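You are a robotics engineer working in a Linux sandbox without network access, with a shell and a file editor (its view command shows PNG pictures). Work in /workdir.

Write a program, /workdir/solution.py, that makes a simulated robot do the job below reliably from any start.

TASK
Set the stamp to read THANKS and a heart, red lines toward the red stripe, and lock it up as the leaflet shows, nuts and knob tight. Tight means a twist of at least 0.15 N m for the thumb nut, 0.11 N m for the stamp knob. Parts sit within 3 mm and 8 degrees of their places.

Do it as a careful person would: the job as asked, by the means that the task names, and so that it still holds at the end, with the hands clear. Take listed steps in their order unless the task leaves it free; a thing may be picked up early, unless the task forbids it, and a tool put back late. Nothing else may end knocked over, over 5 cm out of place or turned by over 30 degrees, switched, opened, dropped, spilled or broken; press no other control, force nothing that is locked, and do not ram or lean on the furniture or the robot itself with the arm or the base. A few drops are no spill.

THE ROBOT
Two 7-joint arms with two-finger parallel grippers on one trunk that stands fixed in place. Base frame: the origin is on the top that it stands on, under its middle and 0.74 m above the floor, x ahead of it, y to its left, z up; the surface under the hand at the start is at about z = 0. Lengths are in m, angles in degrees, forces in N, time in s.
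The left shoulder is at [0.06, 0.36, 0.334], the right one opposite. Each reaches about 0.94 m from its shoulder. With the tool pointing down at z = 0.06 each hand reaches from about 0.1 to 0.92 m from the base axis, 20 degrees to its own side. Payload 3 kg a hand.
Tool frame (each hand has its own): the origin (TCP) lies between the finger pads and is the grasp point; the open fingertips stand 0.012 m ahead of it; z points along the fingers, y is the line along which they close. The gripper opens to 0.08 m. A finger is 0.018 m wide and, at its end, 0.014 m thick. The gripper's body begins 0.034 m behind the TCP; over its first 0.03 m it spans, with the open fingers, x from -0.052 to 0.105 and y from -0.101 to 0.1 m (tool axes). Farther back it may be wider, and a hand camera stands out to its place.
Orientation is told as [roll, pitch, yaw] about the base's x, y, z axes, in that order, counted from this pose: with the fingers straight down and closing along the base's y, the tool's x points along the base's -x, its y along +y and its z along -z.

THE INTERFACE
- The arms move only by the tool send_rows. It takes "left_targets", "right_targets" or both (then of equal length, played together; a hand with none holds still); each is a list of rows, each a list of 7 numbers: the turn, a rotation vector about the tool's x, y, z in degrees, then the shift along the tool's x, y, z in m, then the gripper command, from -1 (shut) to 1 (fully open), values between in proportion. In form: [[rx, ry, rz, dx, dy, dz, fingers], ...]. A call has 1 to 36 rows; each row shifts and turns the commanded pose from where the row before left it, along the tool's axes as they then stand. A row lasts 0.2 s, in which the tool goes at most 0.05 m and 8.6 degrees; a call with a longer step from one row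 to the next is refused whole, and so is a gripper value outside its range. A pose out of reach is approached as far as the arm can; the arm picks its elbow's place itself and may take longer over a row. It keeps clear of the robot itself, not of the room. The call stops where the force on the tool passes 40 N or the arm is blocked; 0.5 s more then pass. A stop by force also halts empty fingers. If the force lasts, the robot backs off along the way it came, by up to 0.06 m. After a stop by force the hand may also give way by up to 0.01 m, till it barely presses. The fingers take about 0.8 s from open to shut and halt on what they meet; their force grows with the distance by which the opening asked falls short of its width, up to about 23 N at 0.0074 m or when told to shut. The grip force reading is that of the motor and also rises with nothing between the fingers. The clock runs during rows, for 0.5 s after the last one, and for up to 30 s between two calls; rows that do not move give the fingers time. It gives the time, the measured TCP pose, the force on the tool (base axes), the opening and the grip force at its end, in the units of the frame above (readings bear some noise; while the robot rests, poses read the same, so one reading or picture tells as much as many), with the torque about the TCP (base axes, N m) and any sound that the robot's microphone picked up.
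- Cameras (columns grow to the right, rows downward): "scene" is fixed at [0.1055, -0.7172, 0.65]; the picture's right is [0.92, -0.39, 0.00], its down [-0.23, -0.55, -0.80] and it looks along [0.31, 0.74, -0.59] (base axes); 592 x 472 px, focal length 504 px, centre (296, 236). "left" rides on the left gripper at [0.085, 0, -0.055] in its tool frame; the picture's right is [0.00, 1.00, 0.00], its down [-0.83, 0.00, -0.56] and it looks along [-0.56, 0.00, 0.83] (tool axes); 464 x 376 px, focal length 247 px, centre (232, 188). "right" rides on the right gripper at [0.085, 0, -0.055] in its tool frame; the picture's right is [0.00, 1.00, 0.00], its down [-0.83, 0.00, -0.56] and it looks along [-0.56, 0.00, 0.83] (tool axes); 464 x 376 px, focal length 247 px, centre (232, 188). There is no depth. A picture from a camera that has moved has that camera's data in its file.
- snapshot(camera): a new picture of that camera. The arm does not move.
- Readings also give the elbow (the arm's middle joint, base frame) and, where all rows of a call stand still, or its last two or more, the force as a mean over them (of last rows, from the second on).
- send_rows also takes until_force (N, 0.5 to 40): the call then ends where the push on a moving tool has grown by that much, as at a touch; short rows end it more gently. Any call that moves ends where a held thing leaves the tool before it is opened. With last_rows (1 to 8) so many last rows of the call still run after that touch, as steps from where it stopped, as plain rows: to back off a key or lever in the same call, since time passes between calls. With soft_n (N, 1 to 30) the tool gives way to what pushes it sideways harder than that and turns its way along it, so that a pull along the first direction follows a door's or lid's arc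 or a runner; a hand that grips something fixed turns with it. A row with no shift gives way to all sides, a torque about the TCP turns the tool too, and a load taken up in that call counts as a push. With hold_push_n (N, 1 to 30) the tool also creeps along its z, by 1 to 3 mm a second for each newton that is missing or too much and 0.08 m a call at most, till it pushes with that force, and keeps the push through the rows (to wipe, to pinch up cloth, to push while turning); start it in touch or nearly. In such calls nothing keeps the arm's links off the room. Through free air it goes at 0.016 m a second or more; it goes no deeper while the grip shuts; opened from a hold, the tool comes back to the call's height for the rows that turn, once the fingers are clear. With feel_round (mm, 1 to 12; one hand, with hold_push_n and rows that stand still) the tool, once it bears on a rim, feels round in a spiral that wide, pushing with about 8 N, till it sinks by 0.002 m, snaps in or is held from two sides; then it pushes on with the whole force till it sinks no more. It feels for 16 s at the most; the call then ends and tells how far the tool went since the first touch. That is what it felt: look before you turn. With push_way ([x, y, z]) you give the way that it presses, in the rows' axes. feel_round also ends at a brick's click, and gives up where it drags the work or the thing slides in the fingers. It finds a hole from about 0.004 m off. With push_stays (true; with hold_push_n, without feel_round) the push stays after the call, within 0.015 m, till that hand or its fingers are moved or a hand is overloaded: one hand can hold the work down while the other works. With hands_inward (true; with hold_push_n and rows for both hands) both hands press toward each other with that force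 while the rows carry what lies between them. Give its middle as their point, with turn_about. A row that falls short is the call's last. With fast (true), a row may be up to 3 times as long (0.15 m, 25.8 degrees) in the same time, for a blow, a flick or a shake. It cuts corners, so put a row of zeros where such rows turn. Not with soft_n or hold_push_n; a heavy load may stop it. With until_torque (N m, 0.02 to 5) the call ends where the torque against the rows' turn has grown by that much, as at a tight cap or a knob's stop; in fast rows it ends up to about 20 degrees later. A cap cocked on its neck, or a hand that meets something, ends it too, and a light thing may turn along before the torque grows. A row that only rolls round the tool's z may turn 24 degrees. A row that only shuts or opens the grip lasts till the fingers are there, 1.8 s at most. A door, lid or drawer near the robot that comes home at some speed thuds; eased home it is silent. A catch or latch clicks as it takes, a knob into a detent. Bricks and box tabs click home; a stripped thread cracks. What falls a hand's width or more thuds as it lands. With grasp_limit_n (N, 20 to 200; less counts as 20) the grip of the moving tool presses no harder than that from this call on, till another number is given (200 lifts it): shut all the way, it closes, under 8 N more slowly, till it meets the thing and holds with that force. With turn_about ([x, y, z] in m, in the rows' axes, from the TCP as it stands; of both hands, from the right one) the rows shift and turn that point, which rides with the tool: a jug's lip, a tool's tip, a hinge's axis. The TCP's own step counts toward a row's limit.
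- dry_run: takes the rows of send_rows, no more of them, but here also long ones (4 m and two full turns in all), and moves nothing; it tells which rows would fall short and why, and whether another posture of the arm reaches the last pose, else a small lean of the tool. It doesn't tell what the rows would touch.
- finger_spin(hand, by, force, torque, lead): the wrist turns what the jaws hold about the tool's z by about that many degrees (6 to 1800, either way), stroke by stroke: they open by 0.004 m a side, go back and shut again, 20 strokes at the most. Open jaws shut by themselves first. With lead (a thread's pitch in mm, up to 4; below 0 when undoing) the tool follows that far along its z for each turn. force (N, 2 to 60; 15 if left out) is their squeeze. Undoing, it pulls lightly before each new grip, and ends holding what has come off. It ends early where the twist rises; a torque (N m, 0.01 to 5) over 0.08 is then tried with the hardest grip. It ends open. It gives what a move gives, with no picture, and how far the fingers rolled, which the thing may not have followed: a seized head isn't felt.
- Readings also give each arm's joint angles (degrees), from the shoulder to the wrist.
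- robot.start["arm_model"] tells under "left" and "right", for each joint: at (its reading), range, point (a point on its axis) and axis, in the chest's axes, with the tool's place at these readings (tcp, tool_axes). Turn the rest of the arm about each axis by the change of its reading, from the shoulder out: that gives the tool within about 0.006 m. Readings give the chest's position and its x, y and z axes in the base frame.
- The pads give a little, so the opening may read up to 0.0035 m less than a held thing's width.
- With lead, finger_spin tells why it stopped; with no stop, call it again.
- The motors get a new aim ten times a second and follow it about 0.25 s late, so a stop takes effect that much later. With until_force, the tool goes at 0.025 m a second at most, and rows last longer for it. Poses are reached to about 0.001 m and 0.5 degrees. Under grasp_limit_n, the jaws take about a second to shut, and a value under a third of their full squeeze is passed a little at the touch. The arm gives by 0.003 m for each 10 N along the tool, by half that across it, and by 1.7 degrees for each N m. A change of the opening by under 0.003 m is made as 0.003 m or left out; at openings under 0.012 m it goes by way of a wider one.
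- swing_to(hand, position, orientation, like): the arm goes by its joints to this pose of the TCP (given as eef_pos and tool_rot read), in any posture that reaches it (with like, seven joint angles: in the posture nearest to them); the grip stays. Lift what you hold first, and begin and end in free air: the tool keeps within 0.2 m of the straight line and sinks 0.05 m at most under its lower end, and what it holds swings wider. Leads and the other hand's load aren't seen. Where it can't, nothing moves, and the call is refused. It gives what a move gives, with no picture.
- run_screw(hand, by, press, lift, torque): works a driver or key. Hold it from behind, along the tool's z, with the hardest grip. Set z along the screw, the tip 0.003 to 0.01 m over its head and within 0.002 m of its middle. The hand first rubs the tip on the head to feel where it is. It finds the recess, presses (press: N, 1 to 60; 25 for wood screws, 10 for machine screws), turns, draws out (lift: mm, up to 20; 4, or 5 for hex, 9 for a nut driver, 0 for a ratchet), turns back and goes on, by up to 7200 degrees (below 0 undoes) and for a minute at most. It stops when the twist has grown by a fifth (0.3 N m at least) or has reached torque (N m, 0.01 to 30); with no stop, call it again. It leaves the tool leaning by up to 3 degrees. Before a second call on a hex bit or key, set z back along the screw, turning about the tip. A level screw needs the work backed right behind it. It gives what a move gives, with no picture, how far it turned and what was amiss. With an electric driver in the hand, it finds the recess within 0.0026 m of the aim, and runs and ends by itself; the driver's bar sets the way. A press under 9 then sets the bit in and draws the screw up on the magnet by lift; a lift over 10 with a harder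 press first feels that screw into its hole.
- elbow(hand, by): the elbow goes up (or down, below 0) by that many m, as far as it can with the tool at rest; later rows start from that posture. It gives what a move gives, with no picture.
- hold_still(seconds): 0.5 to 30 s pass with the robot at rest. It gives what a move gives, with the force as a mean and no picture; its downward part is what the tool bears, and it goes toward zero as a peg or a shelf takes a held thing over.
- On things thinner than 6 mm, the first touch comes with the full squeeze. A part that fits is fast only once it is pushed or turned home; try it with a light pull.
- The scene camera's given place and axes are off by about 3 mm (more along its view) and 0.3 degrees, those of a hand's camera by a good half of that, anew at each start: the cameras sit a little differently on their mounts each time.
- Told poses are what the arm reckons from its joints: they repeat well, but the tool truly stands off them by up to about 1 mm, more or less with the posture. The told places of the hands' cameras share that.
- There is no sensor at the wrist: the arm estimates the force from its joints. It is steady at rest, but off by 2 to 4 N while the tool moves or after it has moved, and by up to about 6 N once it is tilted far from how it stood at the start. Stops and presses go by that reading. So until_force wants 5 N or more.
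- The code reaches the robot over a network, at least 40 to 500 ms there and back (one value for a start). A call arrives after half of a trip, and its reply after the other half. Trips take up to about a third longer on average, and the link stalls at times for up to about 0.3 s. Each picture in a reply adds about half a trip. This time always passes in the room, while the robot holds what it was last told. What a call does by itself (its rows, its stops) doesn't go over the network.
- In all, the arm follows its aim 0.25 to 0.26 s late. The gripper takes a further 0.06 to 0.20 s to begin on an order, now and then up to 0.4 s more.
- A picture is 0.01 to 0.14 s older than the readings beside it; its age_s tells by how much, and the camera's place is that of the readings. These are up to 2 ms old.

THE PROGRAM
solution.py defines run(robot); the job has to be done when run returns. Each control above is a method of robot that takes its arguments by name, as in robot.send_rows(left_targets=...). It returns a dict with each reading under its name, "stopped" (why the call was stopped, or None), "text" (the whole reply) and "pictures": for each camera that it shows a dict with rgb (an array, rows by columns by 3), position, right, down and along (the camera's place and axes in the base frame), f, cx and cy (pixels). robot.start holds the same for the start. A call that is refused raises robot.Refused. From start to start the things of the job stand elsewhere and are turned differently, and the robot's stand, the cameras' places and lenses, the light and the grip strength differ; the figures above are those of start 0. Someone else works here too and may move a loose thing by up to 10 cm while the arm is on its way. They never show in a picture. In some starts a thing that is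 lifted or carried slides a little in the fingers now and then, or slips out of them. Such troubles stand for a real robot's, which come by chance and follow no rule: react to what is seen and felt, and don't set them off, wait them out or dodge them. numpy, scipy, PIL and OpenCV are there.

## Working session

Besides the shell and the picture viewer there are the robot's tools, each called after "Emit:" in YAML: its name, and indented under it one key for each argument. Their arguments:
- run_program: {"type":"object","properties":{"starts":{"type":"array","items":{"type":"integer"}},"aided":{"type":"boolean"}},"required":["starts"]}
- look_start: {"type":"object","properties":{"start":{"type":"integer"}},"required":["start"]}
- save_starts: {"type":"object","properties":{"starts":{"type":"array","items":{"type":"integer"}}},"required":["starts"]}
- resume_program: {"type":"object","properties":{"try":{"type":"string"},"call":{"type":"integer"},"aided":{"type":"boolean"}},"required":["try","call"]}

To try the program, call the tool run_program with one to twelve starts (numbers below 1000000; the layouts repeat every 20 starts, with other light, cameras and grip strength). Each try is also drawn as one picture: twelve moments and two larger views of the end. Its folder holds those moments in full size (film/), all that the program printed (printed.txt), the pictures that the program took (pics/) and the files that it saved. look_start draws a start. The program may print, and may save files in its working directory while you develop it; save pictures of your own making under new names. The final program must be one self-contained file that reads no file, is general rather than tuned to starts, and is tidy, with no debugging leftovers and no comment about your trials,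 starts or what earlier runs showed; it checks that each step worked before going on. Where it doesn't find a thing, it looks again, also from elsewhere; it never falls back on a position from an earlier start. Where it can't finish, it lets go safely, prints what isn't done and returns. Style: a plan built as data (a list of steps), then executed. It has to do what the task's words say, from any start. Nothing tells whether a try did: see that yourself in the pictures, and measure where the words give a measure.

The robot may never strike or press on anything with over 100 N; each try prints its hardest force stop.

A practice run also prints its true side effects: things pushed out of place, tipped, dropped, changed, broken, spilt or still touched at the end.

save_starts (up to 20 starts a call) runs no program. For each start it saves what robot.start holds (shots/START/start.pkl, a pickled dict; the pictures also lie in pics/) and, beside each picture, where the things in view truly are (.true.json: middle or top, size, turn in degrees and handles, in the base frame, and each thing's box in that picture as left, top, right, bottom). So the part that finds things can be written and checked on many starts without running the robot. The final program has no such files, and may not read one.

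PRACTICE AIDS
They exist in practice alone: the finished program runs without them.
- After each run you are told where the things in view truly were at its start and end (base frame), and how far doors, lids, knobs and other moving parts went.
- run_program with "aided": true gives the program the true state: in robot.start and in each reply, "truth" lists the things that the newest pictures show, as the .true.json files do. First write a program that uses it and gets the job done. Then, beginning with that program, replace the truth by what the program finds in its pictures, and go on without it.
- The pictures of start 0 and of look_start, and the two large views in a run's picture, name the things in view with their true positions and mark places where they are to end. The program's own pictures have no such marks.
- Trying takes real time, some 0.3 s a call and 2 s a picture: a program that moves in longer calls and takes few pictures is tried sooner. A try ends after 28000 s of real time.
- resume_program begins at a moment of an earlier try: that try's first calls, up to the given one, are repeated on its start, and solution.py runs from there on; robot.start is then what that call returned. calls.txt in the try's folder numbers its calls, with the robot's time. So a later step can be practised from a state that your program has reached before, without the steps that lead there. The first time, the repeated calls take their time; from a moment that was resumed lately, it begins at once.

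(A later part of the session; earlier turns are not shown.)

```bash
cd /workdir && cat src/a_head.py src/b_geometry.py src/c_kinematics.py src/d_arm.py
```

```text
"""Sets a letter stamp to THANKS and a heart and locks it up.

The hand cameras find the parts, which are then fitted with models of their edges.
Every part is moved by the same means: choose an arm and a grip that are clear at both
ends, look again from close by, take it, measure it in the fingers, seat it, check it.
Lengths are in m; poses are 4 x 4 matrices in the base frame.
"""
import itertools
from contextlib import suppress
from dataclasses import dataclass, field, replace
from functools import cache, cached_property, partial

import cv2
import numpy as np
from scipy import ndimage
from scipy.spatial import ConvexHull
from scipy.spatial.transform import Rotation


# ---------------------------------------------------------------- geometry

UP = np.array([0.0, 0.0, 1.0])
DOWNWARD = np.diag([-1.0, 1.0, -1.0])


def rot(axis, degrees):
    """Rotation matrices about the axis 0, 1 or 2, for one angle or an array of them."""
    a = np.radians(degrees)
    i, j = (axis + 1) % 3, (axis + 2) % 3
    m = np.zeros(np.shape(a) + (3, 3))
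    m[..., axis, axis] = 1
    m[..., i, i] = m[..., j, j] = np.cos(a)
    m[..., j, i] = np.sin(a)
    m[..., i, j] = -np.sin(a)
    return m


def pose(place=(0, 0, 0), turn=None):
    m = np.eye(4)
    m[:3, 3] = place
    if turn is not None:
        m[:3, :3] = turn
    return m


def inverse(m):
    return pose(-m[:3, :3].T @ m[:3, 3], m[:3, :3].T)


def apply(m, points):
    return np.asarray(points) @ m[:3, :3].T + m[:3, 3]


def shifted(m, by):
    return pose(m[:3, 3] + by, m[:3, :3])


def nudged(m, step):
    """The pose after a shift and a turn about its own origin, both in base axes."""
    return pose(m[:3, 3] + step[:3], Rotation.from_rotvec(step[3:]).as_matrix() @ m[:3, :3])


def unit(v):
    return v / np.maximum(np.linalg.norm(v, axis=-1, keepdims=True), 1e-12)


def angle(a, b):
    return float(np.degrees(np.arccos(np.clip(unit(a) @ unit(b), -1, 1))))


def turn_onto(a, b):
    """The least rotation that takes one direction onto another."""
    return Rotation.from_rotvec(unit(np.cross(a, b)) * np.radians(angle(a, b))).as_matrix()


def tilt(m):
    return angle(m[:3, 2], UP)


def gap(a, b):
    """Distance and angle between two poses."""
    turn = Rotation.from_matrix(a[:3, :3].T @ b[:3, :3]).magnitude()
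    return float(np.linalg.norm(a[:3, 3] - b[:3, 3])), float(np.degrees(turn))


def heading(v):
    return float(np.degrees(np.arctan2(v[1], v[0])))


def wrap(degrees, low=-180.0):
    return (degrees - low) % 360 + low


def tool_pose(place, yaw=0.0, pitch=0.0):
    """A tool pointing down; a pitch above 0 raises the camera's side."""
    return pose(place, rot(2, yaw) @ rot(1, pitch) @ DOWNWARD)


def lattice(low, high, step):
    """Points on the faces of a box."""
    axes = [np.linspace(a, b, max(2, int(np.ceil((b - a) / step)) + 1)) for a, b in zip(low, high)]
    points = np.array(list(itertools.product(*axes)))
    return points[(np.isclose(points, low) | np.isclose(points, high)).any(1)]


@dataclass
class Solid:
    """A box or, with a profile of (radius, height) pairs, a turned body round its own z."""
    at: np.ndarray
    half: np.ndarray
    profile: np.ndarray = None

    def moved(self, by):
        return Solid(by @ self.at, self.half, self.profile)

    @property
    def extent(self):
        return np.abs(self.at[:3, :3]) @ self.half

    @property
    def corners(self):
        return apply(self.at, self.half * list(itertools.product((-1, 1), repeat=3)))

    def distance(self, points):
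        local = (points - self.at[:3, 3]) @ self.at[:3, :3]
        over = np.abs(local) - self.half
        if self.profile is not None:
            radius = np.interp(local[:, 2], self.profile[:, 1], self.profile[:, 0])
            over[:, 0] = np.hypot(local[:, 0], local[:, 1]) - radius
            over[:, 1] = -1
        return np.linalg.norm(np.maximum(over, 0), axis=1) + np.minimum(over.max(1), 0)


def box(low, high):
    """A box between two corners, given in mm."""
    low, high = np.array(low) / 1000, np.array(high) / 1000
    return Solid(pose((low + high) / 2), (high - low) / 2)


def turned(profile, x=0.0):
    """A turned body from (radius, height) pairs in mm, from the bottom up."""
    profile = np.array(profile) / 1000
    middle, radius = (profile[0, 1] + profile[-1, 1]) / 2, profile[:, 0].max()
    half = np.array([radius, radius, profile[-1, 1] - middle])
    return Solid(pose((x / 1000, 0, middle)), half, profile - (0, middle))


def clearance(solids, points, reach=0.05, table=True):
    """Distance of points from the solids and the table's plane; exact where under the reach."""
    flat = points.reshape(-1, 3)
    nearest = flat[:, 2].copy() if table else np.full(len(flat), reach)
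    low, high = flat.min(0, initial=9) - reach, flat.max(0, initial=-9) + reach
    for solid in solids:
        middle, extent = solid.at[:3, 3], solid.extent
        if (middle + extent > low).all() and (middle - extent < high).all():
            nearest = np.minimum(nearest, solid.distance(flat))
    return nearest.reshape(points.shape[:-1])


def floor(solids, points, grow=0.0):
    """The height of the solids' tops under some points, with their outlines grown a little."""
    heights = np.zeros(len(points))
    low, high = points.min(0)[:2] - 0.01, points.max(0)[:2] + 0.01
    for solid in solids:
        middle, extent = solid.at[:3, 3], solid.extent
        if ((middle + extent)[:2] > low).all() and ((middle - extent)[:2] < high).all():
            under = solid.distance(points * (1, 1, 0) + middle * UP) < grow
            heights[under] = np.maximum(heights[under], middle[2] + extent[2])
    return heights


# ---------------------------------------------------------------- the arms' build

UPPER_ARM = np.array([0.0825, 0.0, 0.316])
FOREARM = np.array([-0.0825, 0.0, 0.384])
WRIST_TO_TCP = np.array([-0.088, 0.0, 0.207])
MOST_FOLDED = 165.0
WRIST_FROM_SHOULDER = 0.274
FINGER_TIP = 0.012
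HAND_BODY = np.vstack([
    lattice((-0.025, -0.101, -0.045), (0.025, 0.101, -0.034), 0.013),
    lattice((-0.052, -0.101, -0.11), (0.034, 0.101, -0.045), 0.022),
    lattice((0.03, -0.008, -0.075), (0.07, 0.008, -0.055), 0.02),
    lattice((0.068, -0.016, -0.08), (0.102, 0.016, -0.05), 0.016)])
FINGER = np.vstack([
    lattice((-0.009, 0.0, -0.008), (0.009, 0.014, FINGER_TIP), 0.005),
    lattice((-0.01, 0.004, -0.022), (0.01, 0.02, -0.012), 0.01),
    lattice((-0.011, 0.008, -0.034), (0.011, 0.027, -0.026), 0.01)])
# Balls that cover the links: (link, x, y, z, radius); link 0 is the foot, 5 the hand.
BALLS = np.array(
    [(0, 0, 0, z, r) for z, r in ((-0.29, 0.095), (-0.2, 0.07), (-0.1, 0.07), (0, 0.085))]
    + [(1, 0, 0, 0.11, 0.06), (1, 0, 0, 0.21, 0.06), (1, 0.0825, 0, 0.316, 0.085)]
    + [(2, -0.0825, 0, z, 0.06) for z in (0.1, 0.19)]
    + [(3, 0, 0, -0.09, 0.06), (3, 0, 0, 0, 0.075)]
    + [(4, -0.088, 0, z, r) for z, r in ((-0.035, 0.064), (0.01, 0.058), (0.065, 0.052))]
    + [(5, 0, y, -0.072, 0.036) for y in (-0.075, -0.0375, 0, 0.0375, 0.075)]
    + [(5, 0.087, 0, -0.06, 0.024)])
LINK_OF, RADII, WRIST_BALL = BALLS[:, 0].astype(int), BALLS[:, 4], 10
MAST = box((-60, -60, 0), (60, 60, 1000))
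PLINTH = turned([(98, 0), (98, 155)])


def hand_points(opening):
    finger = FINGER + (0, opening / 2, 0)
    return np.vstack([finger, finger * (1, -1, 1), HAND_BODY])


class Chain:
    """Forward and inverse kinematics of one arm, in the joint angles that it reads."""

    def __init__(self, model, chest):
        self.shoulder = np.array(model["point"][0]) + chest
        self.plinth = PLINTH.moved(pose(self.shoulder * (1, 1, 0)))
        self.low, self.high = np.array(model["range"]).T
        self.high[3] = min(self.high[3], MOST_FOLDED)
        side = np.sign(model["axis"][0][2])
        self.signs = np.array([side, 1, side, 1, side, 1, side])

    def frames(self, joints):
        """Axes and origins of the six links, for an array of postures."""
        q = np.atleast_2d(joints) * self.signs
        upper = rot(2, q[:, 0]) @ rot(1, q[:, 1]) @ rot(2, q[:, 2])
        fore = upper @ rot(1, q[:, 3])
        rolled = fore @ rot(2, q[:, 4])
        wrist = rolled @ rot(1, q[:, 5])
        root = np.broadcast_to(self.shoulder, (len(q), 3))
        elbow = root + upper @ UPPER_ARM
        centre = elbow + fore @ FOREARM
        axes = [rot(2, q[:, 0]), upper, fore, rolled, wrist, wrist @ rot(2, q[:, 6])]
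        origins = [root, root, elbow, centre, centre, centre + wrist @ WRIST_TO_TCP]
        return np.stack(axes, 1), np.stack(origins, 1)

    def tool(self, joints):
        axes, origins = self.frames(joints)
        return pose(origins[0, 5], axes[0, 5])

    def balls(self, joints):
        axes, origins = self.frames(joints)
        return origins[:, LINK_OF] + np.einsum("nbij,bj->nbi", axes[:, LINK_OF], BALLS[:, 1:4])

    def margin(self, joints):
        return np.minimum(joints - self.low, self.high - joints)

    def solve(self, tool):
        """The postures that reach a pose, one family for each angle of the last joint."""
        q7 = np.arange(self.low[6] + 2, self.high[6], 2.0) * self.signs[6]
        wrist = tool[:3, :3] @ rot(2, -q7)
        line = tool[:3, 3] - wrist @ WRIST_TO_TCP - self.shoulder
        a, b = np.linalg.norm(UPPER_ARM), np.linalg.norm(FOREARM)
        cosine = ((line ** 2).sum(1) - a * a - b * b) / (2 * a * b)
        q4 = np.degrees(np.arccos(np.clip(cosine, -1, 1))) + angle(UPPER_ARM, FOREARM)
        u = rot(1, -q4) @ UPPER_ARM + FOREARM
        w = np.einsum("nji,nj->ni", wrist, line)
        sine = -w[:, 1] / u[:, 0]
        real = (np.abs(cosine) < 1) & (np.abs(sine) < 1)
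        q4, q7, u, w, wrist = q4[real], q7[real], u[real], w[real], wrist[real]
        found = []
        first = np.degrees(np.arcsin(sine[real]))
        for q5 in (first, 180 - first):
            q6 = np.degrees(np.arctan2(u[:, 0] * np.cos(np.radians(q5)), u[:, 2])
                            - np.arctan2(w[:, 0], w[:, 2]))
            m = wrist @ rot(1, -q6) @ rot(2, -q5) @ rot(1, -q4)
            q1 = np.degrees(np.arctan2(m[:, 1, 2], m[:, 0, 2]))
            q2 = np.degrees(np.arccos(np.clip(m[:, 2, 2], -1, 1)))
            q3 = np.degrees(np.arctan2(m[:, 2, 1], -m[:, 2, 0]))
            found.append(np.stack([q1, q2, q3, q4, q5, q6, q7], 1))
            found.append(np.stack([q1 + 180, -q2, q3 + 180, q4, q5, q6, q7], 1))
        joints = wrap(np.vstack(found) * self.signs, self.low)
        return joints[self.margin(joints).min(1) > 2]

    def strain(self, joints):
        """How awkward postures are: near the joints' ends, or wound up."""
        tight = np.maximum(0, 1 - self.margin(joints) / (20, 20, 20, 9, 20, 20, 25)) ** 2
        wound = (joints[:, [0, 2, 4]] / (200, 110, 100)) ** 2
        return 3 * tight.sum(1) + wound.sum(1) + 2 * (joints[:, 3] < 45)


# ---------------------------------------------------------------- moving an arm

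PARKED = np.array([-35.0, -25.0, 0.0, 140.0, 0.0, 65.0, -35.0])


class Setback(Exception):
    """Something did not go as planned; the step may be tried again."""


class NotFound(Exception):
    """Something that the job needs is nowhere to be seen."""


class Arm:
    """One arm with its gripper and camera."""

    def __init__(self, robot, name, readings):
        self.robot, self.name, self.readings = robot, name, readings
        self.chain = Chain(robot.start["arm_model"][name], np.array(readings["chest position"]))
        self.other = None
        self.aim, self.opening = self.tool, self.width
        self.load = np.zeros((0, 3))
        self.random = np.random.default_rng(0)
        self.mount = self.told_mount = inverse(self.tool) @ told_pose(robot.start["pictures"][name])
        self.pad_offsets, self.dead_ends = [], []

    def reading(self, what):
        return np.array(self.readings[f"{self.name}_{what}"], float)

    @property
    def tool(self):
        turn = Rotation.from_euler("xyz", self.reading("tool_rot"), degrees=True).as_matrix()
        return pose(self.reading("eef_pos"), turn @ DOWNWARD)

    @property
    def joints(self):
        return self.reading("joint angles")

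    @property
    def width(self):
        return float(self.reading("width"))

    def call(self, control, **arguments):
        reply = getattr(self.robot, control)(**arguments)
        self.readings.update(reply)
        return reply

    def look(self):
        picture = self.robot.snapshot(camera=self.name)["pictures"][self.name]
        if len(self.pad_offsets) < 3 and self.width > 0.07:
            self.calibrate(View(picture, self.tool, self.told_mount, self.width))
        return View(picture, self.tool, self.mount, self.width)

    def calibrate(self, view):
        """Corrects the camera's place on the hand by where it sees the finger pads."""
        guesses = [shifted(view.tool, far * view.camera[:3, 2]) for far in np.linspace(-0.01, 0.01, 41)]
        at, support = search(pads_shape(view.opening), guesses, view, 0.005, leeway(4, 0.001), level=False, margin=0)
        if support > 0.7:
            self.pad_offsets.append(apply(inverse(view.tool), at[:3, 3]))
            self.mount = shifted(self.told_mount, -np.median(self.pad_offsets, axis=0))

    # -- short moves along a line

    def line(self, goal, step=0.03, rests=0, **options):
        """Moves along a straight line; tells why it stopped, or None."""
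        shift = goal[:3, 3] - self.aim[:3, 3]
        turn = Rotation.from_matrix(self.aim[:3, :3].T @ goal[:3, :3]).as_rotvec()
        count = int(np.ceil(max(1, np.linalg.norm(shift) / step, np.linalg.norm(turn) / 0.13)))
        count = min(count, 36 - rests)
        fingers = float(np.clip(self.opening / 0.04 - 1, -1, 1))
        rows = []
        for i in range(count):
            axes = self.aim[:3, :3] @ Rotation.from_rotvec(turn * i / count).as_matrix()
            rows.append(np.r_[np.degrees(turn) / count, shift @ axes / count, fingers].tolist())
        rows += [[0.0] * 6 + [fingers]] * rests
        reply = self.call("send_rows", **{f"{self.name}_targets": rows}, **options)
        distance, turned = gap(self.tool, goal)
        if reply["stopped"] or "hold_push_n" in options:
            self.aim = self.tool
            return reply["stopped"]
        if distance > 0.004 or turned > 2:
            self.aim = self.tool
            self.dead_ends.append(self.joints)
            return "fell short"
        self.aim = goal
        return None

    def move(self, goal, **options):
        stopped = self.line(goal, **options)
        if stopped:
            raise Setback(f"the {self.name} hand did not arrive: {stopped}")

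    def rise(self, by):
        self.move(shifted(self.aim, by * UP), step=0.015)

    def grip(self, opening):
        self.opening = opening
        self.line(self.aim)

    # -- postures and long moves

    def room(self, joints, solids):
        """Clearance of the links from the room and the robot, for each posture."""
        balls = self.chain.balls(joints)
        links, ends, roots = (LINK_OF > 0) & (LINK_OF < 5), LINK_OF > 2, LINK_OF < 2

        def apart(mine, theirs, their_radii):
            d = np.linalg.norm(balls[:, mine, None] - theirs[:, None], axis=-1)
            return (d - RADII[mine, None] - their_radii).min((1, 2))

        return np.min([
            (clearance(solids, balls[:, links], 0.12) - RADII[links]).min(1),
            (clearance([self.chain.plinth, self.other.chain.plinth], balls[:, ends], 0.12, table=False) - RADII[ends]).min(1),
            apart(ends, balls[:, roots], RADII[roots]),
            apart(LINK_OF > 0, self.other.chain.balls(PARKED), RADII),
            np.linalg.norm(balls[:, WRIST_BALL] - self.other.chain.shoulder, axis=1) - WRIST_FROM_SHOULDER], axis=0)

    def postures(self, tool, solids, near=None):
        """Clear postures for a pose with their costs, the best first."""
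        joints = self.chain.solve(tool)
        if not len(joints):
            return joints, np.zeros(0)
        room = self.room(joints, solids)
        failures = np.zeros(len(joints))
        for dead_end in self.dead_ends:
            distance, turned = gap(tool, self.chain.tool(dead_end))
            failures += (np.abs(joints - dead_end).max(1) < 20) | (distance < 0.05 and turned < 7)
        cost = self.chain.strain(joints) + 40 * np.maximum(0, 0.03 - room) + 3 * failures
        if near is not None:
            cost += (((joints - near) / (150, 100, 150, 150, 150, 150, 500)) ** 2).sum(1)
        order = np.argsort(cost)
        order = order[(room[order] > 0.005) & (failures[order] < 3)]
        return joints[order], cost[order]

    def posture(self, tools, solids, near=None):
        """The best posture for the first pose from which the others lie close by, and its cost."""
        first, costs = self.postures(tools[0], solids, near)
        for tool in tools[1:]:
            others, other_costs = self.postures(tool, solids) if len(first) else (first, costs)
            if not len(others):
                return None, np.inf
            change = np.abs(first[:, None] - others).max(2)
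            costs = costs + (other_costs / 2 + np.where(change < 22, change / 40, np.inf)).min(1)
        if not len(first) or not np.isfinite(costs.min()):
            return None, np.inf
        return first[costs.argmin()], float(costs.min())

    def leg_rise(self, start, end, solids):
        """How high the tool rises between two postures, or None if that way is not clear."""
        count = int(np.abs(end - start).max() / 2.5) + 4
        joints = np.linspace(start, end, count)
        axes, origins = (part[:, 5] for part in self.chain.frames(joints))
        straight = np.linspace(origins[0], origins[-1], count)
        if (np.linalg.norm(origins - straight, axis=1).max() > 0.16
                or origins[:, 2].min() < min(origins[0, 2], origins[-1, 2]) - 0.035):
            return None
        points = np.vstack([hand_points(self.width), self.load])[::2]
        hand = clearance(solids, origins[:, None] + points @ axes.transpose(0, 2, 1)).min(1)
        for room, wanted in ((hand, 0.012), (self.room(joints, solids), 0.005)):
            if room.min() < min(wanted, min(room[0], room[-1]) - 0.002):
                return None
        return origins[:, 2].max()

    def drawn_to(self, joints, place, direction):
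        """A posture near the given one that has the tool near a place and a direction."""
        for _ in range(8):
            axes, origins = self.chain.frames(np.vstack([joints, joints + np.eye(7)]))
            state = np.hstack([origins[:, 5] * (0.4, 0.4, 1), 0.05 * axes[:, 5, :, 2]])
            slope = (state[1:] - state[0]).T
            miss = np.r_[place * (0.4, 0.4, 1), 0.05 * direction] - state[0]
            joints = joints + slope.T @ np.linalg.solve(slope @ slope.T + 1e-6 * np.eye(6), miss)
            joints = np.clip(joints, self.chain.low + 5, self.chain.high - 5)
        return joints

    def routes(self, end, solids):
        """Clear chains of postures from here to the end: low and direct ones first."""
        start = self.joints
        a, b = self.chain.tool(start), self.chain.tool(end)
        ceiling = max(a[2, 3], b[2, 3]) + (0.03 if len(self.load) else 1.0)

        def between(legs, lift):
            return [self.drawn_to(start + t * (end - start),
                                  (1 - t) * a[:3, 3] + t * b[:3, 3] + lift * UP,
                                  unit((1 - t) * a[:3, 2] + t * b[:3, 2]))
                    for t in np.arange(1, legs) / legs]

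        def over(lift):
            return [self.drawn_to(q, m[:3, 3] + lift * UP, m[:3, 2]) for q, m in ((start, a), (end, b))]

        def ways():
            for legs, lift in ((1, 0), (2, 0), (2, 0.015), (3, 0.015), (4, 0.015)):
                yield between(legs, lift), ceiling
            for lift in (0.03, 0.06, 0.12, 0.2):
                up, down = over(lift)
                for legs in (1, 2, 3):
                    yield between(legs, lift), np.inf
                    yield [up] + between(legs, lift) + [down], np.inf
            for spread in np.linspace(8, 45, 150):
                middle = between(2, 0.1)[0] + self.random.normal(0, spread, 7)
                middle = np.clip(middle, self.chain.low + 8, self.chain.high - 8)
                up, down = over(0.08)
                yield [up, middle, down], np.inf

        for stops, highest in ways():
            chain = [start] + stops + [end]
            rises = (self.leg_rise(p, q, solids) for p, q in zip(chain, chain[1:]))
            if all(rise is not None and rise < highest for rise in rises):
                yield chain[1:]

    def swing(self, joints, tool=None):
        tool = self.chain.tool(joints) if tool is None else tool
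        turn = Rotation.from_matrix(tool[:3, :3] @ DOWNWARD).as_euler("xyz", degrees=True)
        reply = self.call("swing_to", hand=self.name, position=tool[:3, 3].tolist(),
                          orientation=turn.tolist(), like=joints.tolist())
        if reply["stopped"] or gap(self.tool, tool)[0] > 0.005:
            self.aim = self.tool
            raise Setback(f"the {self.name} arm did not arrive: {reply['stopped']}")
        self.aim = tool

    def travel(self, end, solids, tool=None):
        """Goes through free air to a posture."""
        for attempt in range(5):
            route = next(itertools.islice(self.routes(end, solids), 2 * attempt, None), None)
            if route is None:
                break
            try:
                for joints in route[:-1]:
                    self.swing(joints)
                return self.swing(end, tool)
            except self.robot.Refused:
                continue
        self.dead_ends.append(end)
        raise Setback(f"the {self.name} arm finds no clear way")
```

```bash
cd /workdir && cat src/e_shapes.py src/f_view.py src/g_labels.py
```

```text
# ---------------------------------------------------------------- shapes and their edges

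ANY, BRIGHT, DARK, RED, BRASS, BLUE = range(6)
POINT, TANGENT, INWARD, FACE_A, FACE_B = (slice(i, i + 3) for i in range(0, 15, 3))
CUE = 15


def edge_rows(points, tangent, inward, face_a, face_b, cue):
    """Samples of an edge. The cue names what the side called inward has more of."""
    columns = np.broadcast_arrays(points, tangent, inward, face_a, face_b)
    return np.hstack(columns + (np.full((len(points), 1), cue),))


def segment(start, end, inward, face_a, face_b, cue=ANY, step=2.0):
    """Samples between two points given in mm."""
    start, end = np.array(start, float), np.array(end, float)
    count = max(2, round(np.linalg.norm(end - start) / step))
    points = start + np.outer((np.arange(count) + 0.5) / count, end - start)
    return edge_rows(points / 1000, unit(end - start), inward, face_a, face_b, cue)


def rectangle(low, high, z, cue=ANY, side=0, up=1, step=2.0):
    """The rim of a level face; side is 1 on a body, -1 round a hole and 0 round a print."""
    corners = [(low[0], low[1], z), (high[0], low[1], z), (high[0], high[1], z), (low[0], high[1], z)]
    rows = []
    for start, end in zip(corners, corners[1:] + corners[:1]):
        inward = np.cross(UP, unit(np.subtract(end, start)))
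        rows.append(segment(start, end, inward, up * UP, -inward if side > 0 else up * UP, cue, step))
    return np.vstack(rows)


def cube_edges(half, bottom, top, with_top=True):
    rows = [rectangle((-half, -half), (half, half), bottom, side=1, up=-1)]
    if with_top:
        rows.append(rectangle((-half, -half), (half, half), top, side=1))
    for x, y in itertools.product((-1, 1), repeat=2):
        rows.append(segment((x * half, y * half, bottom), (x * half, y * half, top),
                            (-x, -y, 0), (x, 0, 0), (0, y, 0)))
    return np.vstack(rows)


def circle(radius, z, cue=ANY, up=1, x=0.0, is_rim=False, step=2.0):
    a = np.linspace(0, 2 * np.pi, max(12, round(2 * np.pi * radius / step)), endpoint=False)
    out = np.stack([np.cos(a), np.sin(a), 0 * a], 1)
    return edge_rows((radius * out + (x, 0, z)) / 1000, np.cross(UP, out), -out, up * UP,
                     out if is_rim else up * UP, cue)


def silhouette(solid, eye, cue):
    """The outline of a turned body as an eye sees it, both in the part's axes."""
    profile = np.vstack([(0, solid.profile[0, 1]), solid.profile, (0, solid.profile[-1, 1])])
    eye = eye - solid.at[:3, 3]
    far, bearing = np.hypot(eye[0], eye[1]), np.arctan2(eye[1], eye[0])
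    along = np.diff(profile, axis=0)
    normals = unit(along[:, ::-1] * (1, -1))

    def facing(i, a):
        return normals[i, 0] * (far * np.cos(a) - profile[i, 0]) + normals[i, 1] * (eye[2] - profile[i, 1])

    def lifted(pairs, a):
        r, z, a = np.broadcast_arrays(pairs[..., 0], pairs[..., 1], a + bearing)
        return np.stack([r * np.cos(a), r * np.sin(a), z], -1)

    rows = [np.zeros((0, 16))]
    for i in range(1, len(along)):
        if normals[i - 1, 0] * normals[i, 1] > normals[i - 1, 1] * normals[i, 0]:
            a = np.linspace(-np.pi, np.pi, max(12, round(profile[i, 0] * 3200)), endpoint=False)
            a = a[facing(i - 1, a) * facing(i, a) < 0]
            rows.append(edge_rows(lifted(profile[i], a), lifted(np.array([1, 0]), a + np.pi / 2),
                                  -lifted(normals[i - 1] + normals[i], a), 0 * UP, 0 * UP, cue))
        count = round(np.linalg.norm(along[i]) / 0.0018)
        if count and facing(i, 0) * facing(i, np.pi) < 0:
            a = np.arccos(-facing(i, np.pi / 2) / (normals[i, 0] * far))
            pairs = profile[i] + np.outer((np.arange(count) + 0.5) / count, along[i])
            rows += [edge_rows(lifted(pairs, b), lifted(unit(along[i]), b), -lifted(normals[i], b),
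                               0 * UP, 0 * UP, cue) for b in (a, -a)]
    rows = np.vstack(rows)
    rows[:, POINT] += solid.at[:3, 3]
    return rows


@dataclass(eq=False)
class Shape:
    """A part's bodies and edges, the origin amid its underside, and the tilts it can rest at."""
    name: str
    solids: list
    edges: np.ndarray = field(default_factory=lambda: np.zeros((0, 16)))
    round_cue: int = ANY
    is_clear: bool = False
    tilts: tuple = (0,)
    enough: float = 0.66

    def outline(self, eye):
        """The samples of edges that face an eye, which is given in the part's axes."""
        sight = unit(eye - self.edges[:, POINT])
        a, b = ((self.edges[:, face] * sight).sum(1) for face in (FACE_A, FACE_B))
        rows = [self.edges[a * b < 0 if self.is_clear else np.maximum(a, b) > 0.1]]
        rows += [silhouette(solid, eye, self.round_cue) for solid in self.solids if solid.profile is not None]
        return np.vstack(rows)

    def placed(self, at):
        return [solid.moved(at) for solid in self.solids]

    def resting(self, spot, lean, bearing):
        """The pose in which the part rests, tilted toward a bearing, with its middle over a spot."""
        turn = rot(2, bearing) @ rot(1, lean)
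        return pose(spot - ((self.skin - self.middle) @ turn[2]).min() * UP, turn) @ pose(-self.middle)

    @cached_property
    def middle(self):
        return (self.skin.min(0) + self.skin.max(0)) / 2

    @cached_property
    def skin(self):
        """Points all over the part."""
        points = []
        for solid in self.solids:
            if solid.profile is None:
                local = lattice(-solid.half, solid.half, 0.006)
            else:
                local = np.vstack([rot(2, np.arange(0, 360, 30)) @ (r, 0, z) for r, z in solid.profile])
            points.append(apply(solid.at, local))
        return np.vstack(points)


WINDOWS = np.arange(-3, 4) * 21.0
STUDS = (-88.0, 88.0)
BLOCK = Shape(
    "block", [box((-9, -9, 14), (9, 9, 30)), box((-7, -7, 0), (7, 7, 14))],
    np.vstack([cube_edges(8.72, 14, 29.8), cube_edges(6.88, 2, 14, with_top=False),
               rectangle((-8.2, -8.2), (8.2, 8.2), 30, BRIGHT),
               rectangle((-6.4, -6.4), (6.4, 6.4), 0.5, RED, side=1, up=-1)]), tilts=(0, 90, 180), enough=0.5)
NUT = Shape(
    "nut", [turned([(7, 0), (7, 3), (11.8, 5), (11.8, 12.3), (11.2, 13)])],
    np.vstack([circle(3, 13, DARK), circle(3, 0, DARK, up=-1), circle(11.4, 12.8)]), BRASS,
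    tilts=(0, 48, 90, 180))
KNOB = Shape(
    "knob", [turned([(10.7, 0), (10.7, 3), (7.7, 9.6), (7.4, 14.3), (16.4, 26), (16.5, 36.5), (12.6, 41), (8.5, 44)])],
    circle(3, 0, DARK, up=-1), tilts=(0, 76, 180))
PLATE = Shape(
    "plate", [box((-102, -18, 0), (102, 18, 6)), turned([(5, 6), (5, 8), (3, 8.1), (3, 16.3), (2.3, 17)])],
    np.vstack([rectangle((-102, -18), (102, 18), z, BLUE, side=1, up=up, step=4.0) for z, up in ((0, -1), (6, 1))]),
    BRASS, is_clear=True)
KNOB_STUD = Shape("stud", PLATE.solids[1:], round_cue=BRASS)
FRAME = Shape(
    "frame", [box((-102, -20, 0), (102, 20, 14))]
    + [turned([(8, 14), (8, 30), (3, 30.1), (3, 44.2), (2.3, 44.9)], x) for x in STUDS],
    np.vstack([rectangle((-102, -20), (102, 20), 14, side=1, step=5.0),
               rectangle((-60, -18.4), (60, -14.6), 14, RED, step=5.0)]
              + [rectangle((x - 7.25, -7.25), (x + 7.25, 7.25), 14, DARK, step=5.0) for x in WINDOWS]))


def pads_shape(opening):
    """The edges of the fingers' dark pads, in the tool's axes."""
    edges, x, rear, tip, back = [], 8.8, -7.9, 9.8, -5.6
    for side in (-1, 1):
        inner, outer = side * (500 * opening + 2.5), side * (500 * opening + 9.4)
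        edges += [segment((x, inner, tip), (x, outer - side, tip), -UP, (1, 0, 0), (1, 0, 0), DARK, 1),
                  segment((rear, inner, back), (rear, outer - 2 * side, back), (1, 0, 0), -UP, -UP, DARK, 1),
                  segment((x, outer, tip - 1), (x, outer, back + 2), (0, -side, 0), (1, 0, 0), (1, 0, 0), DARK, 1)]
    return Shape("pads", [], np.vstack(edges))


# ---------------------------------------------------------------- pictures

FINGER_PIECES = ([(0, 0.012), (0.0135, 0.012), (0.0145, -0.0055), (0, -0.0055)],
                 [(0.007, -0.005), (0.015, -0.005), (0.027, -0.022), (0.015, -0.022)],
                 [(0.009, -0.021), (0.027, -0.021), (0.04, -0.036), (0.009, -0.036)])
WHITE_SPOTS = ((0.013, -0.01), (0.014, -0.0115), (0.015, -0.013), (0.017, -0.016))
RAY_STEPS = np.array([1.5, 3, 5, 8, 12, 17, 23, 30, 38, 48])[:, None, None] / 1000


def told_pose(picture):
    axes = np.array([picture["right"], picture["down"], picture["along"]], float).T
    return pose(picture["position"], Rotation.from_matrix(axes).as_matrix())


def sample(image, pixels):
    """Interpolated values of an image at an array of pixels."""
    flat = (pixels.reshape(-1, 2) - 0.5).astype(np.float32)
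    rows = np.pad(flat, ((0, 64 - len(flat) % 64), (0, 0))).reshape(-1, 64, 2)
    values = cv2.remap(image, rows, None, cv2.INTER_LINEAR, borderMode=cv2.BORDER_REPLICATE)
    return values.reshape((-1,) + image.shape[2:])[:len(flat)].reshape(pixels.shape[:-1] + image.shape[2:])


def blurred(image, sigma):
    return cv2.GaussianBlur(image, (0, 0), sigma)


def gradient(image):
    return np.dstack([cv2.Scharr(image, cv2.CV_32F, *order) / 32 for order in ((1, 0), (0, 1))])


class View:
    """A hand camera's picture, its colours taken relative to those of the white fingers."""

    def __init__(self, picture, tool, mount, opening):
        self.tool, self.opening, self.camera = tool, opening, tool @ mount
        self.focal, self.centre = picture["f"], np.array([picture["cx"], picture["cy"]])
        raw = np.asarray(picture["rgb"], np.float32)[..., :3] + 2
        spots = [(0.0095, side * (opening / 2 + y), z) for side in (-1, 1) for y, z in WHITE_SPOTS]
        self.rgb = raw / np.median(sample(blurred(raw, 1.5), self.project(apply(tool, spots))), axis=0)
        logs = np.log(blurred(self.rgb, 0.9))
        self.redness, self.blueness = logs[..., 0] - logs[..., 1], logs[..., 2] - logs[..., 1]
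        self.lightness = logs.mean(2)

    @property
    def eye(self):
        return self.camera[:3, 3]

    def project(self, points):
        local = (points - self.eye) @ self.camera[:3, :3]
        return self.centre + self.focal * local[..., :2] / np.maximum(local[..., 2:], 1e-4)

    def on_level(self, pixels, height):
        """Where the rays through some pixels meet a level plane."""
        pixels = (np.asarray(pixels) - self.centre) / self.focal
        rays = np.concatenate([pixels, np.ones_like(pixels[..., :1])], -1) @ self.camera[:3, :3].T
        return self.eye + rays * (height - self.eye[2]) / np.minimum(rays[..., 2:], -1e-3)

    def doubt(self, point):
        """How far off this view may place something that rests at a point."""
        sight = self.eye - point
        return 0.001 + 0.008 * (sight @ sight) / max(sight[2], 0.001)

    def shows(self, points, screens=(), margin=2.5):
        """Which points lie in the picture, behind none of the solids and a margin off the fingers."""
        pixels = self.project(points)
        shown = (sample(self.free, pixels) >= margin) & ((pixels > 2) & (pixels < 2 * self.centre - 2)).all(1)
        rays = points[shown] + RAY_STEPS * unit(self.eye - points[shown])
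        shown[shown] = clearance(screens, rays, 0).min(0) > -0.0004
        return shown

    @cached_property
    def free(self):
        """Each pixel's distance from the fingers and the picture's border."""
        mask = np.zeros(self.rgb.shape[:2], np.uint8)
        mask[1:-1, 1:-1] = 1
        for side, piece in itertools.product((-1, 1), FINGER_PIECES):
            corners = [(x, side * (self.opening / 2 + y), z) for x in (-0.0095, 0.0095) for y, z in piece]
            hull = cv2.convexHull(self.project(apply(self.tool, corners)).astype(np.int32))
            cv2.fillConvexPoly(mask, hull, 0)
        return cv2.distanceTransform(mask, cv2.DIST_L2, 3)

    @cached_property
    def slopes(self):
        """For each cue, the gradient of what it names; for any edge, with its angle doubled."""
        red, green, blue = cv2.split(blurred(self.rgb, 0.5))
        light = 0.3 * red + 0.5 * green + 0.2 * blue
        level = blurred(light, 4) + 0.1
        bright, reds, yellows = (gradient(channel) / level[..., None] for channel in
                                 (light, blurred(red - green, 0.6), blurred(green - blue, 0.6)))
        doubled = sum(weight * (g[..., 0] + 1j * g[..., 1]) ** 2
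                      for weight, g in ((1, bright), (3, reds), (3, yellows)))
        doubled /= np.sqrt(np.abs(doubled)) + 1e-9
        return [np.dstack([doubled.real, doubled.imag]) / 0.05, bright / 0.06, -bright / 0.06,
                reds / 0.04, yellows / 0.025, gradient(blurred(self.blueness, 1.2)) / 0.004]

    @cached_property
    def directions(self):
        """The slopes with their strength levelled off at 1."""
        return np.array([slope / np.sqrt(1 + (slope ** 2).sum(2, keepdims=True)) for slope in self.slopes])


# ---------------------------------------------------------------- fitting shapes to pictures

class Trace:
    """The edges of a posed shape that a view should show."""

    def __init__(self, view, shape, at, screens=(), margin=2.5):
        rows = shape.outline(apply(inverse(at), view.eye))
        points = apply(at, rows[:, POINT])
        tangents, sight = rows[:, TANGENT] @ at[:3, :3].T, unit(view.eye - points)
        pixels = view.project(points)
        weights = np.linalg.norm(np.cross(tangents, sight), axis=1)
        shown = weights > 0.25
        expected = weights[shown].sum()
        shown &= view.shows(points, [*screens, *shape.placed(at)[shape.is_clear:]], margin)
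        rows, points, tangents, pixels = rows[shown], points[shown], tangents[shown], pixels[shown]
        normals = unit(view.project(points + 1e-4 * tangents) - pixels)[:, ::-1] * (1, -1)
        inward = view.project(points + 1e-4 * rows[:, INWARD] @ at[:3, :3].T) - pixels
        normals *= np.where((normals * inward).sum(1, keepdims=True) < 0, -1, 1)
        self.view, self.points, self.pixels, self.normals = view, points, pixels, normals
        self.cues, self.weights = rows[:, CUE].astype(int), weights[shown]
        self.share = self.weights.sum() / max(expected, 1)
        doubled = np.stack([normals[:, 0] ** 2 - normals[:, 1] ** 2, 2 * normals.prod(1)], 1)
        self.wanted = np.where(self.cues[:, None] == ANY, doubled, normals)

    def support(self):
        """How well the picture bears the edges out, from about 0 to 1."""
        strength = self.profiles(np.array([-0.5, 0, 0.5]), self.view.directions).max(1)
        return float(strength @ self.weights / (self.weights.sum() + 3))

    def profiles(self, offsets, fields):
        pixels = self.pixels[:, None] + offsets[:, None] * self.normals[:, None]
        found = np.zeros(pixels.shape)
        for cue in np.unique(self.cues):
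            found[self.cues == cue] = sample(fields[cue], pixels[self.cues == cue])
        return (found * self.wanted[:, None]).sum(2)

    def best_shift(self, reach):
        """The best support within some pixels, and the shift that gives it."""
        steps = np.arange(-int(reach), int(reach) + 1, 1 + int(reach) // 14)
        shifts = np.stack(np.meshgrid(steps, steps), -1).reshape(-1, 2)
        fields = self.view.directions
        x, y = np.clip(self.pixels.astype(int)[:, None] + shifts, 0, np.array(fields.shape[2:0:-1]) - 1).T
        scores = (fields[self.cues, y, x] * self.wanted).sum(2) @ self.weights / (self.weights.sum() + 3)
        return float(scores.max()), shifts[scores.argmax()]

    def misses(self, reach):
        """How far the likeliest edge lies from each sample along its normal, and a weight."""
        offsets = np.arange(-2 * np.ceil(reach) - 4, 2 * np.ceil(reach) + 5) / 2
        p = self.profiles(offsets, self.view.slopes)
        middle = p[:, 2:-2]
        strength = np.maximum(middle, 0) ** 2 / (1 + middle ** 2)
        peaks = (middle >= p[:, 1:-3]) & (middle >= p[:, 3:-1])
        merit = peaks * strength * np.exp(-(offsets[2:-2] / reach) ** 2)
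        each, best = np.arange(len(p)), merit.argmax(1)
        before, at, after = (p[each, best + i] for i in (0, 2, 4))
        fine = np.clip((after - before) / np.maximum(2 * (2 * at - before - after), 1e-6), -0.5, 0.5)
        return offsets[best + 2] + fine, self.weights * (peaks * strength)[each, best]

    def slope(self, origin):
        """How far the samples move along their normals with a shift and a turn of the shape."""
        view = self.view
        depth = (self.points - view.eye) @ view.camera[:3, 2]
        back = -((self.pixels - view.centre) * self.normals).sum(1)
        rates = np.c_[view.focal * self.normals, back] @ view.camera[:3, :3].T / depth[:, None]
        return np.hstack([rates, np.cross(self.points - origin, rates)])


def leeway(shifts, turns, axes=np.eye(3)):
    """The stiffness of a prior, from its spreads in mm and degrees about some axes."""
    spreads = np.r_[np.broadcast_to(shifts, 3) / 1000, np.radians(np.broadcast_to(turns, 3))]
    both = np.kron(np.eye(2), axes)
    return both @ np.diag(spreads ** -2.0) @ both.T


def fit(shape, at, view, prior, screens=(), reaches=(3, 2, 1.2), margin=2.5):
    """Draws a pose onto the edges in a view; gives it with its support."""
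    start = at
    for reach in reaches:
        trace = Trace(view, shape, at, screens, margin)
        slope, (misses, weights) = trace.slope(at[:3, 3]), trace.misses(reach)
        drift = np.r_[at[:3, 3] - start[:3, 3], Rotation.from_matrix(at[:3, :3] @ start[:3, :3].T).as_rotvec()]
        step = np.zeros(6)
        for _ in range(4):
            weighted = slope.T * weights / (1 + (2 * (misses - slope @ step) / reach) ** 2) ** 2
            step = np.linalg.solve(weighted @ slope + prior, weighted @ misses - prior @ drift)
        at = nudged(at, step)
    return at, Trace(view, shape, at, screens, margin).support()


def search(shape, guesses, view, reach, prior, screens=(), keep=3, level=True, margin=2.5):
    """The best fit from some guesses, each of which may be off by the reach."""
    ranked = []
    for at in guesses:
        trace = Trace(view, shape, at, screens, margin)
        if trace.share < 0.15:
            continue
        middle = trace.points.mean(0)
        depth = (middle - view.eye) @ view.camera[:3, 2]
        score, shift = trace.best_shift(reach * view.focal / depth)
        if level:
            by = view.on_level(view.project(middle) + shift, middle[2]) - middle
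        else:
            by = view.camera[:3, :2] @ shift * depth / view.focal
        ranked.append((score, shifted(at, by)))
    ranked.sort(key=lambda pair: -pair[0])
    fits = [fit(shape, at, view, prior, screens, margin=margin) for _, at in ranked[:keep]]
    return max(fits, key=lambda pair: pair[1], default=(guesses[0], 0.0))


# ---------------------------------------------------------------- reading labels

HEART = "heart"
HEART_HALF = [(0, 3), (1.5, 4.9), (3.3, 5.4), (5.4, 4.7), (6.4, 2.6), (5.4, 0.1), (0, -5.2)]
RED_LINE = [(-4.9, -6.5), (4.9, -6.5)]
STROKES = {
    "T": [[(-3.3, 4.6), (3.3, 4.6)], [(0, 4.6), (0, -3.3)]],
    "H": [[(-3.1, 4.7), (-3.1, -3.3)], [(3, 4.7), (3, -3.3)], [(-3, 0.8), (3, 0.8)]],
    "A": [[(-3.4, -3.3), (-0.3, 4.7), (0.4, 4.7), (3.4, -3.3)], [(-2, -0.8), (2, -0.8)]],
    "N": [[(-3.1, -3.3), (-3.1, 4.7), (-2.4, 4.6), (2.5, -3.3), (3.2, -3.3), (3.2, 4.7)]],
    "K": [[(-3, 4.7), (-3, -3.4)], [(-2.6, 0), (2.8, 4.8)], [(-0.6, 1), (3, -3.5)]],
    "S": [[(2.9, 3.5), (1.7, 4.6), (0, 4.9), (-2, 4.4), (-2.8, 3), (-2, 1.5), (2, 0), (3.1, -1.4),
           (2.3, -3), (0, -3.5), (-2.2, -3), (-3.2, -2)]],
    "E": [[(2.8, 4.6), (-2.8, 4.6), (-2.8, -3.2), (3.1, -3.2)], [(-2.8, 0.8), (2.4, 0.8)]],
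    "R": [[(-3, -3.3), (-3, 4.6), (1.6, 4.6), (3.1, 3.6), (3.2, 1.9), (1.6, 0.2), (-3, 0.2)],
          [(0.9, 0), (3.2, -3.4)]]}


def inks(rgb):
    """Lightness and redness, the two channels by which labels are compared."""
    return np.dstack([rgb[..., 1], 2 * blurred(rgb[..., 0] - rgb[..., 1], 1.5)]).astype(np.float32)


def drawn_label(glyph):
    """The middle 15 mm of a label, at 2 pixels a mm."""
    image, red, black = np.ones((120, 120, 3), np.float32), (0.7, 0.3, 0.3), (0.2, 0.2, 0.2)

    def pixels(lines):
        return [np.int32(np.array(line) * (8, -8) + 60) for line in lines]

    if glyph == HEART:
        cv2.fillPoly(image, pixels([HEART_HALF, np.array(HEART_HALF) * (-1, 1)]), red)
    else:
        cv2.polylines(image, pixels(STROKES[glyph]), False, black, 11)
        cv2.polylines(image, pixels([RED_LINE]), False, red, 7)
    return inks(cv2.resize(image, (30, 30), interpolation=cv2.INTER_AREA))


LABELS = {glyph: drawn_label(glyph) for glyph in [*STROKES, HEART]}


def read_label(view, at, screens):
    """A block's glyph, the turn that sets it upright, and the pixels a mm it was read with; or None."""
    steps = (np.arange(36) - 17.5) / 2000
    points = apply(at, np.stack([*np.meshgrid(steps, -steps), np.full((36, 36), 0.03)], -1))
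    sight = view.eye - points[18, 18]
    facing = unit(sight) @ at[:3, 2]
    if facing < 0.4 or not view.shows(points[3::14, 3::14].reshape(-1, 3), screens).all():
        return None
    sharpness = view.focal / np.linalg.norm(sight) / 1000 * np.sqrt(facing)
    patch = sample(view.rgb, view.project(points))
    patch = inks(patch / np.percentile(patch.reshape(-1, 3), 85, axis=0))
    ranked = []
    for (glyph, label), quarters in itertools.product(LABELS.items(), range(4)):
        label = np.ascontiguousarray(np.rot90(blurred(label, 1 / sharpness), quarters))
        ranked.append((cv2.matchTemplate(patch, label, cv2.TM_CCOEFF_NORMED).max(), glyph, quarters))
    (likeness, glyph, quarters), runner_up = sorted(ranked, reverse=True)[:2]
    if likeness < max(0.72, runner_up[0] + 0.04):
        return None
    return glyph, pose(turn=rot(2, 90 * quarters)), sharpness
```

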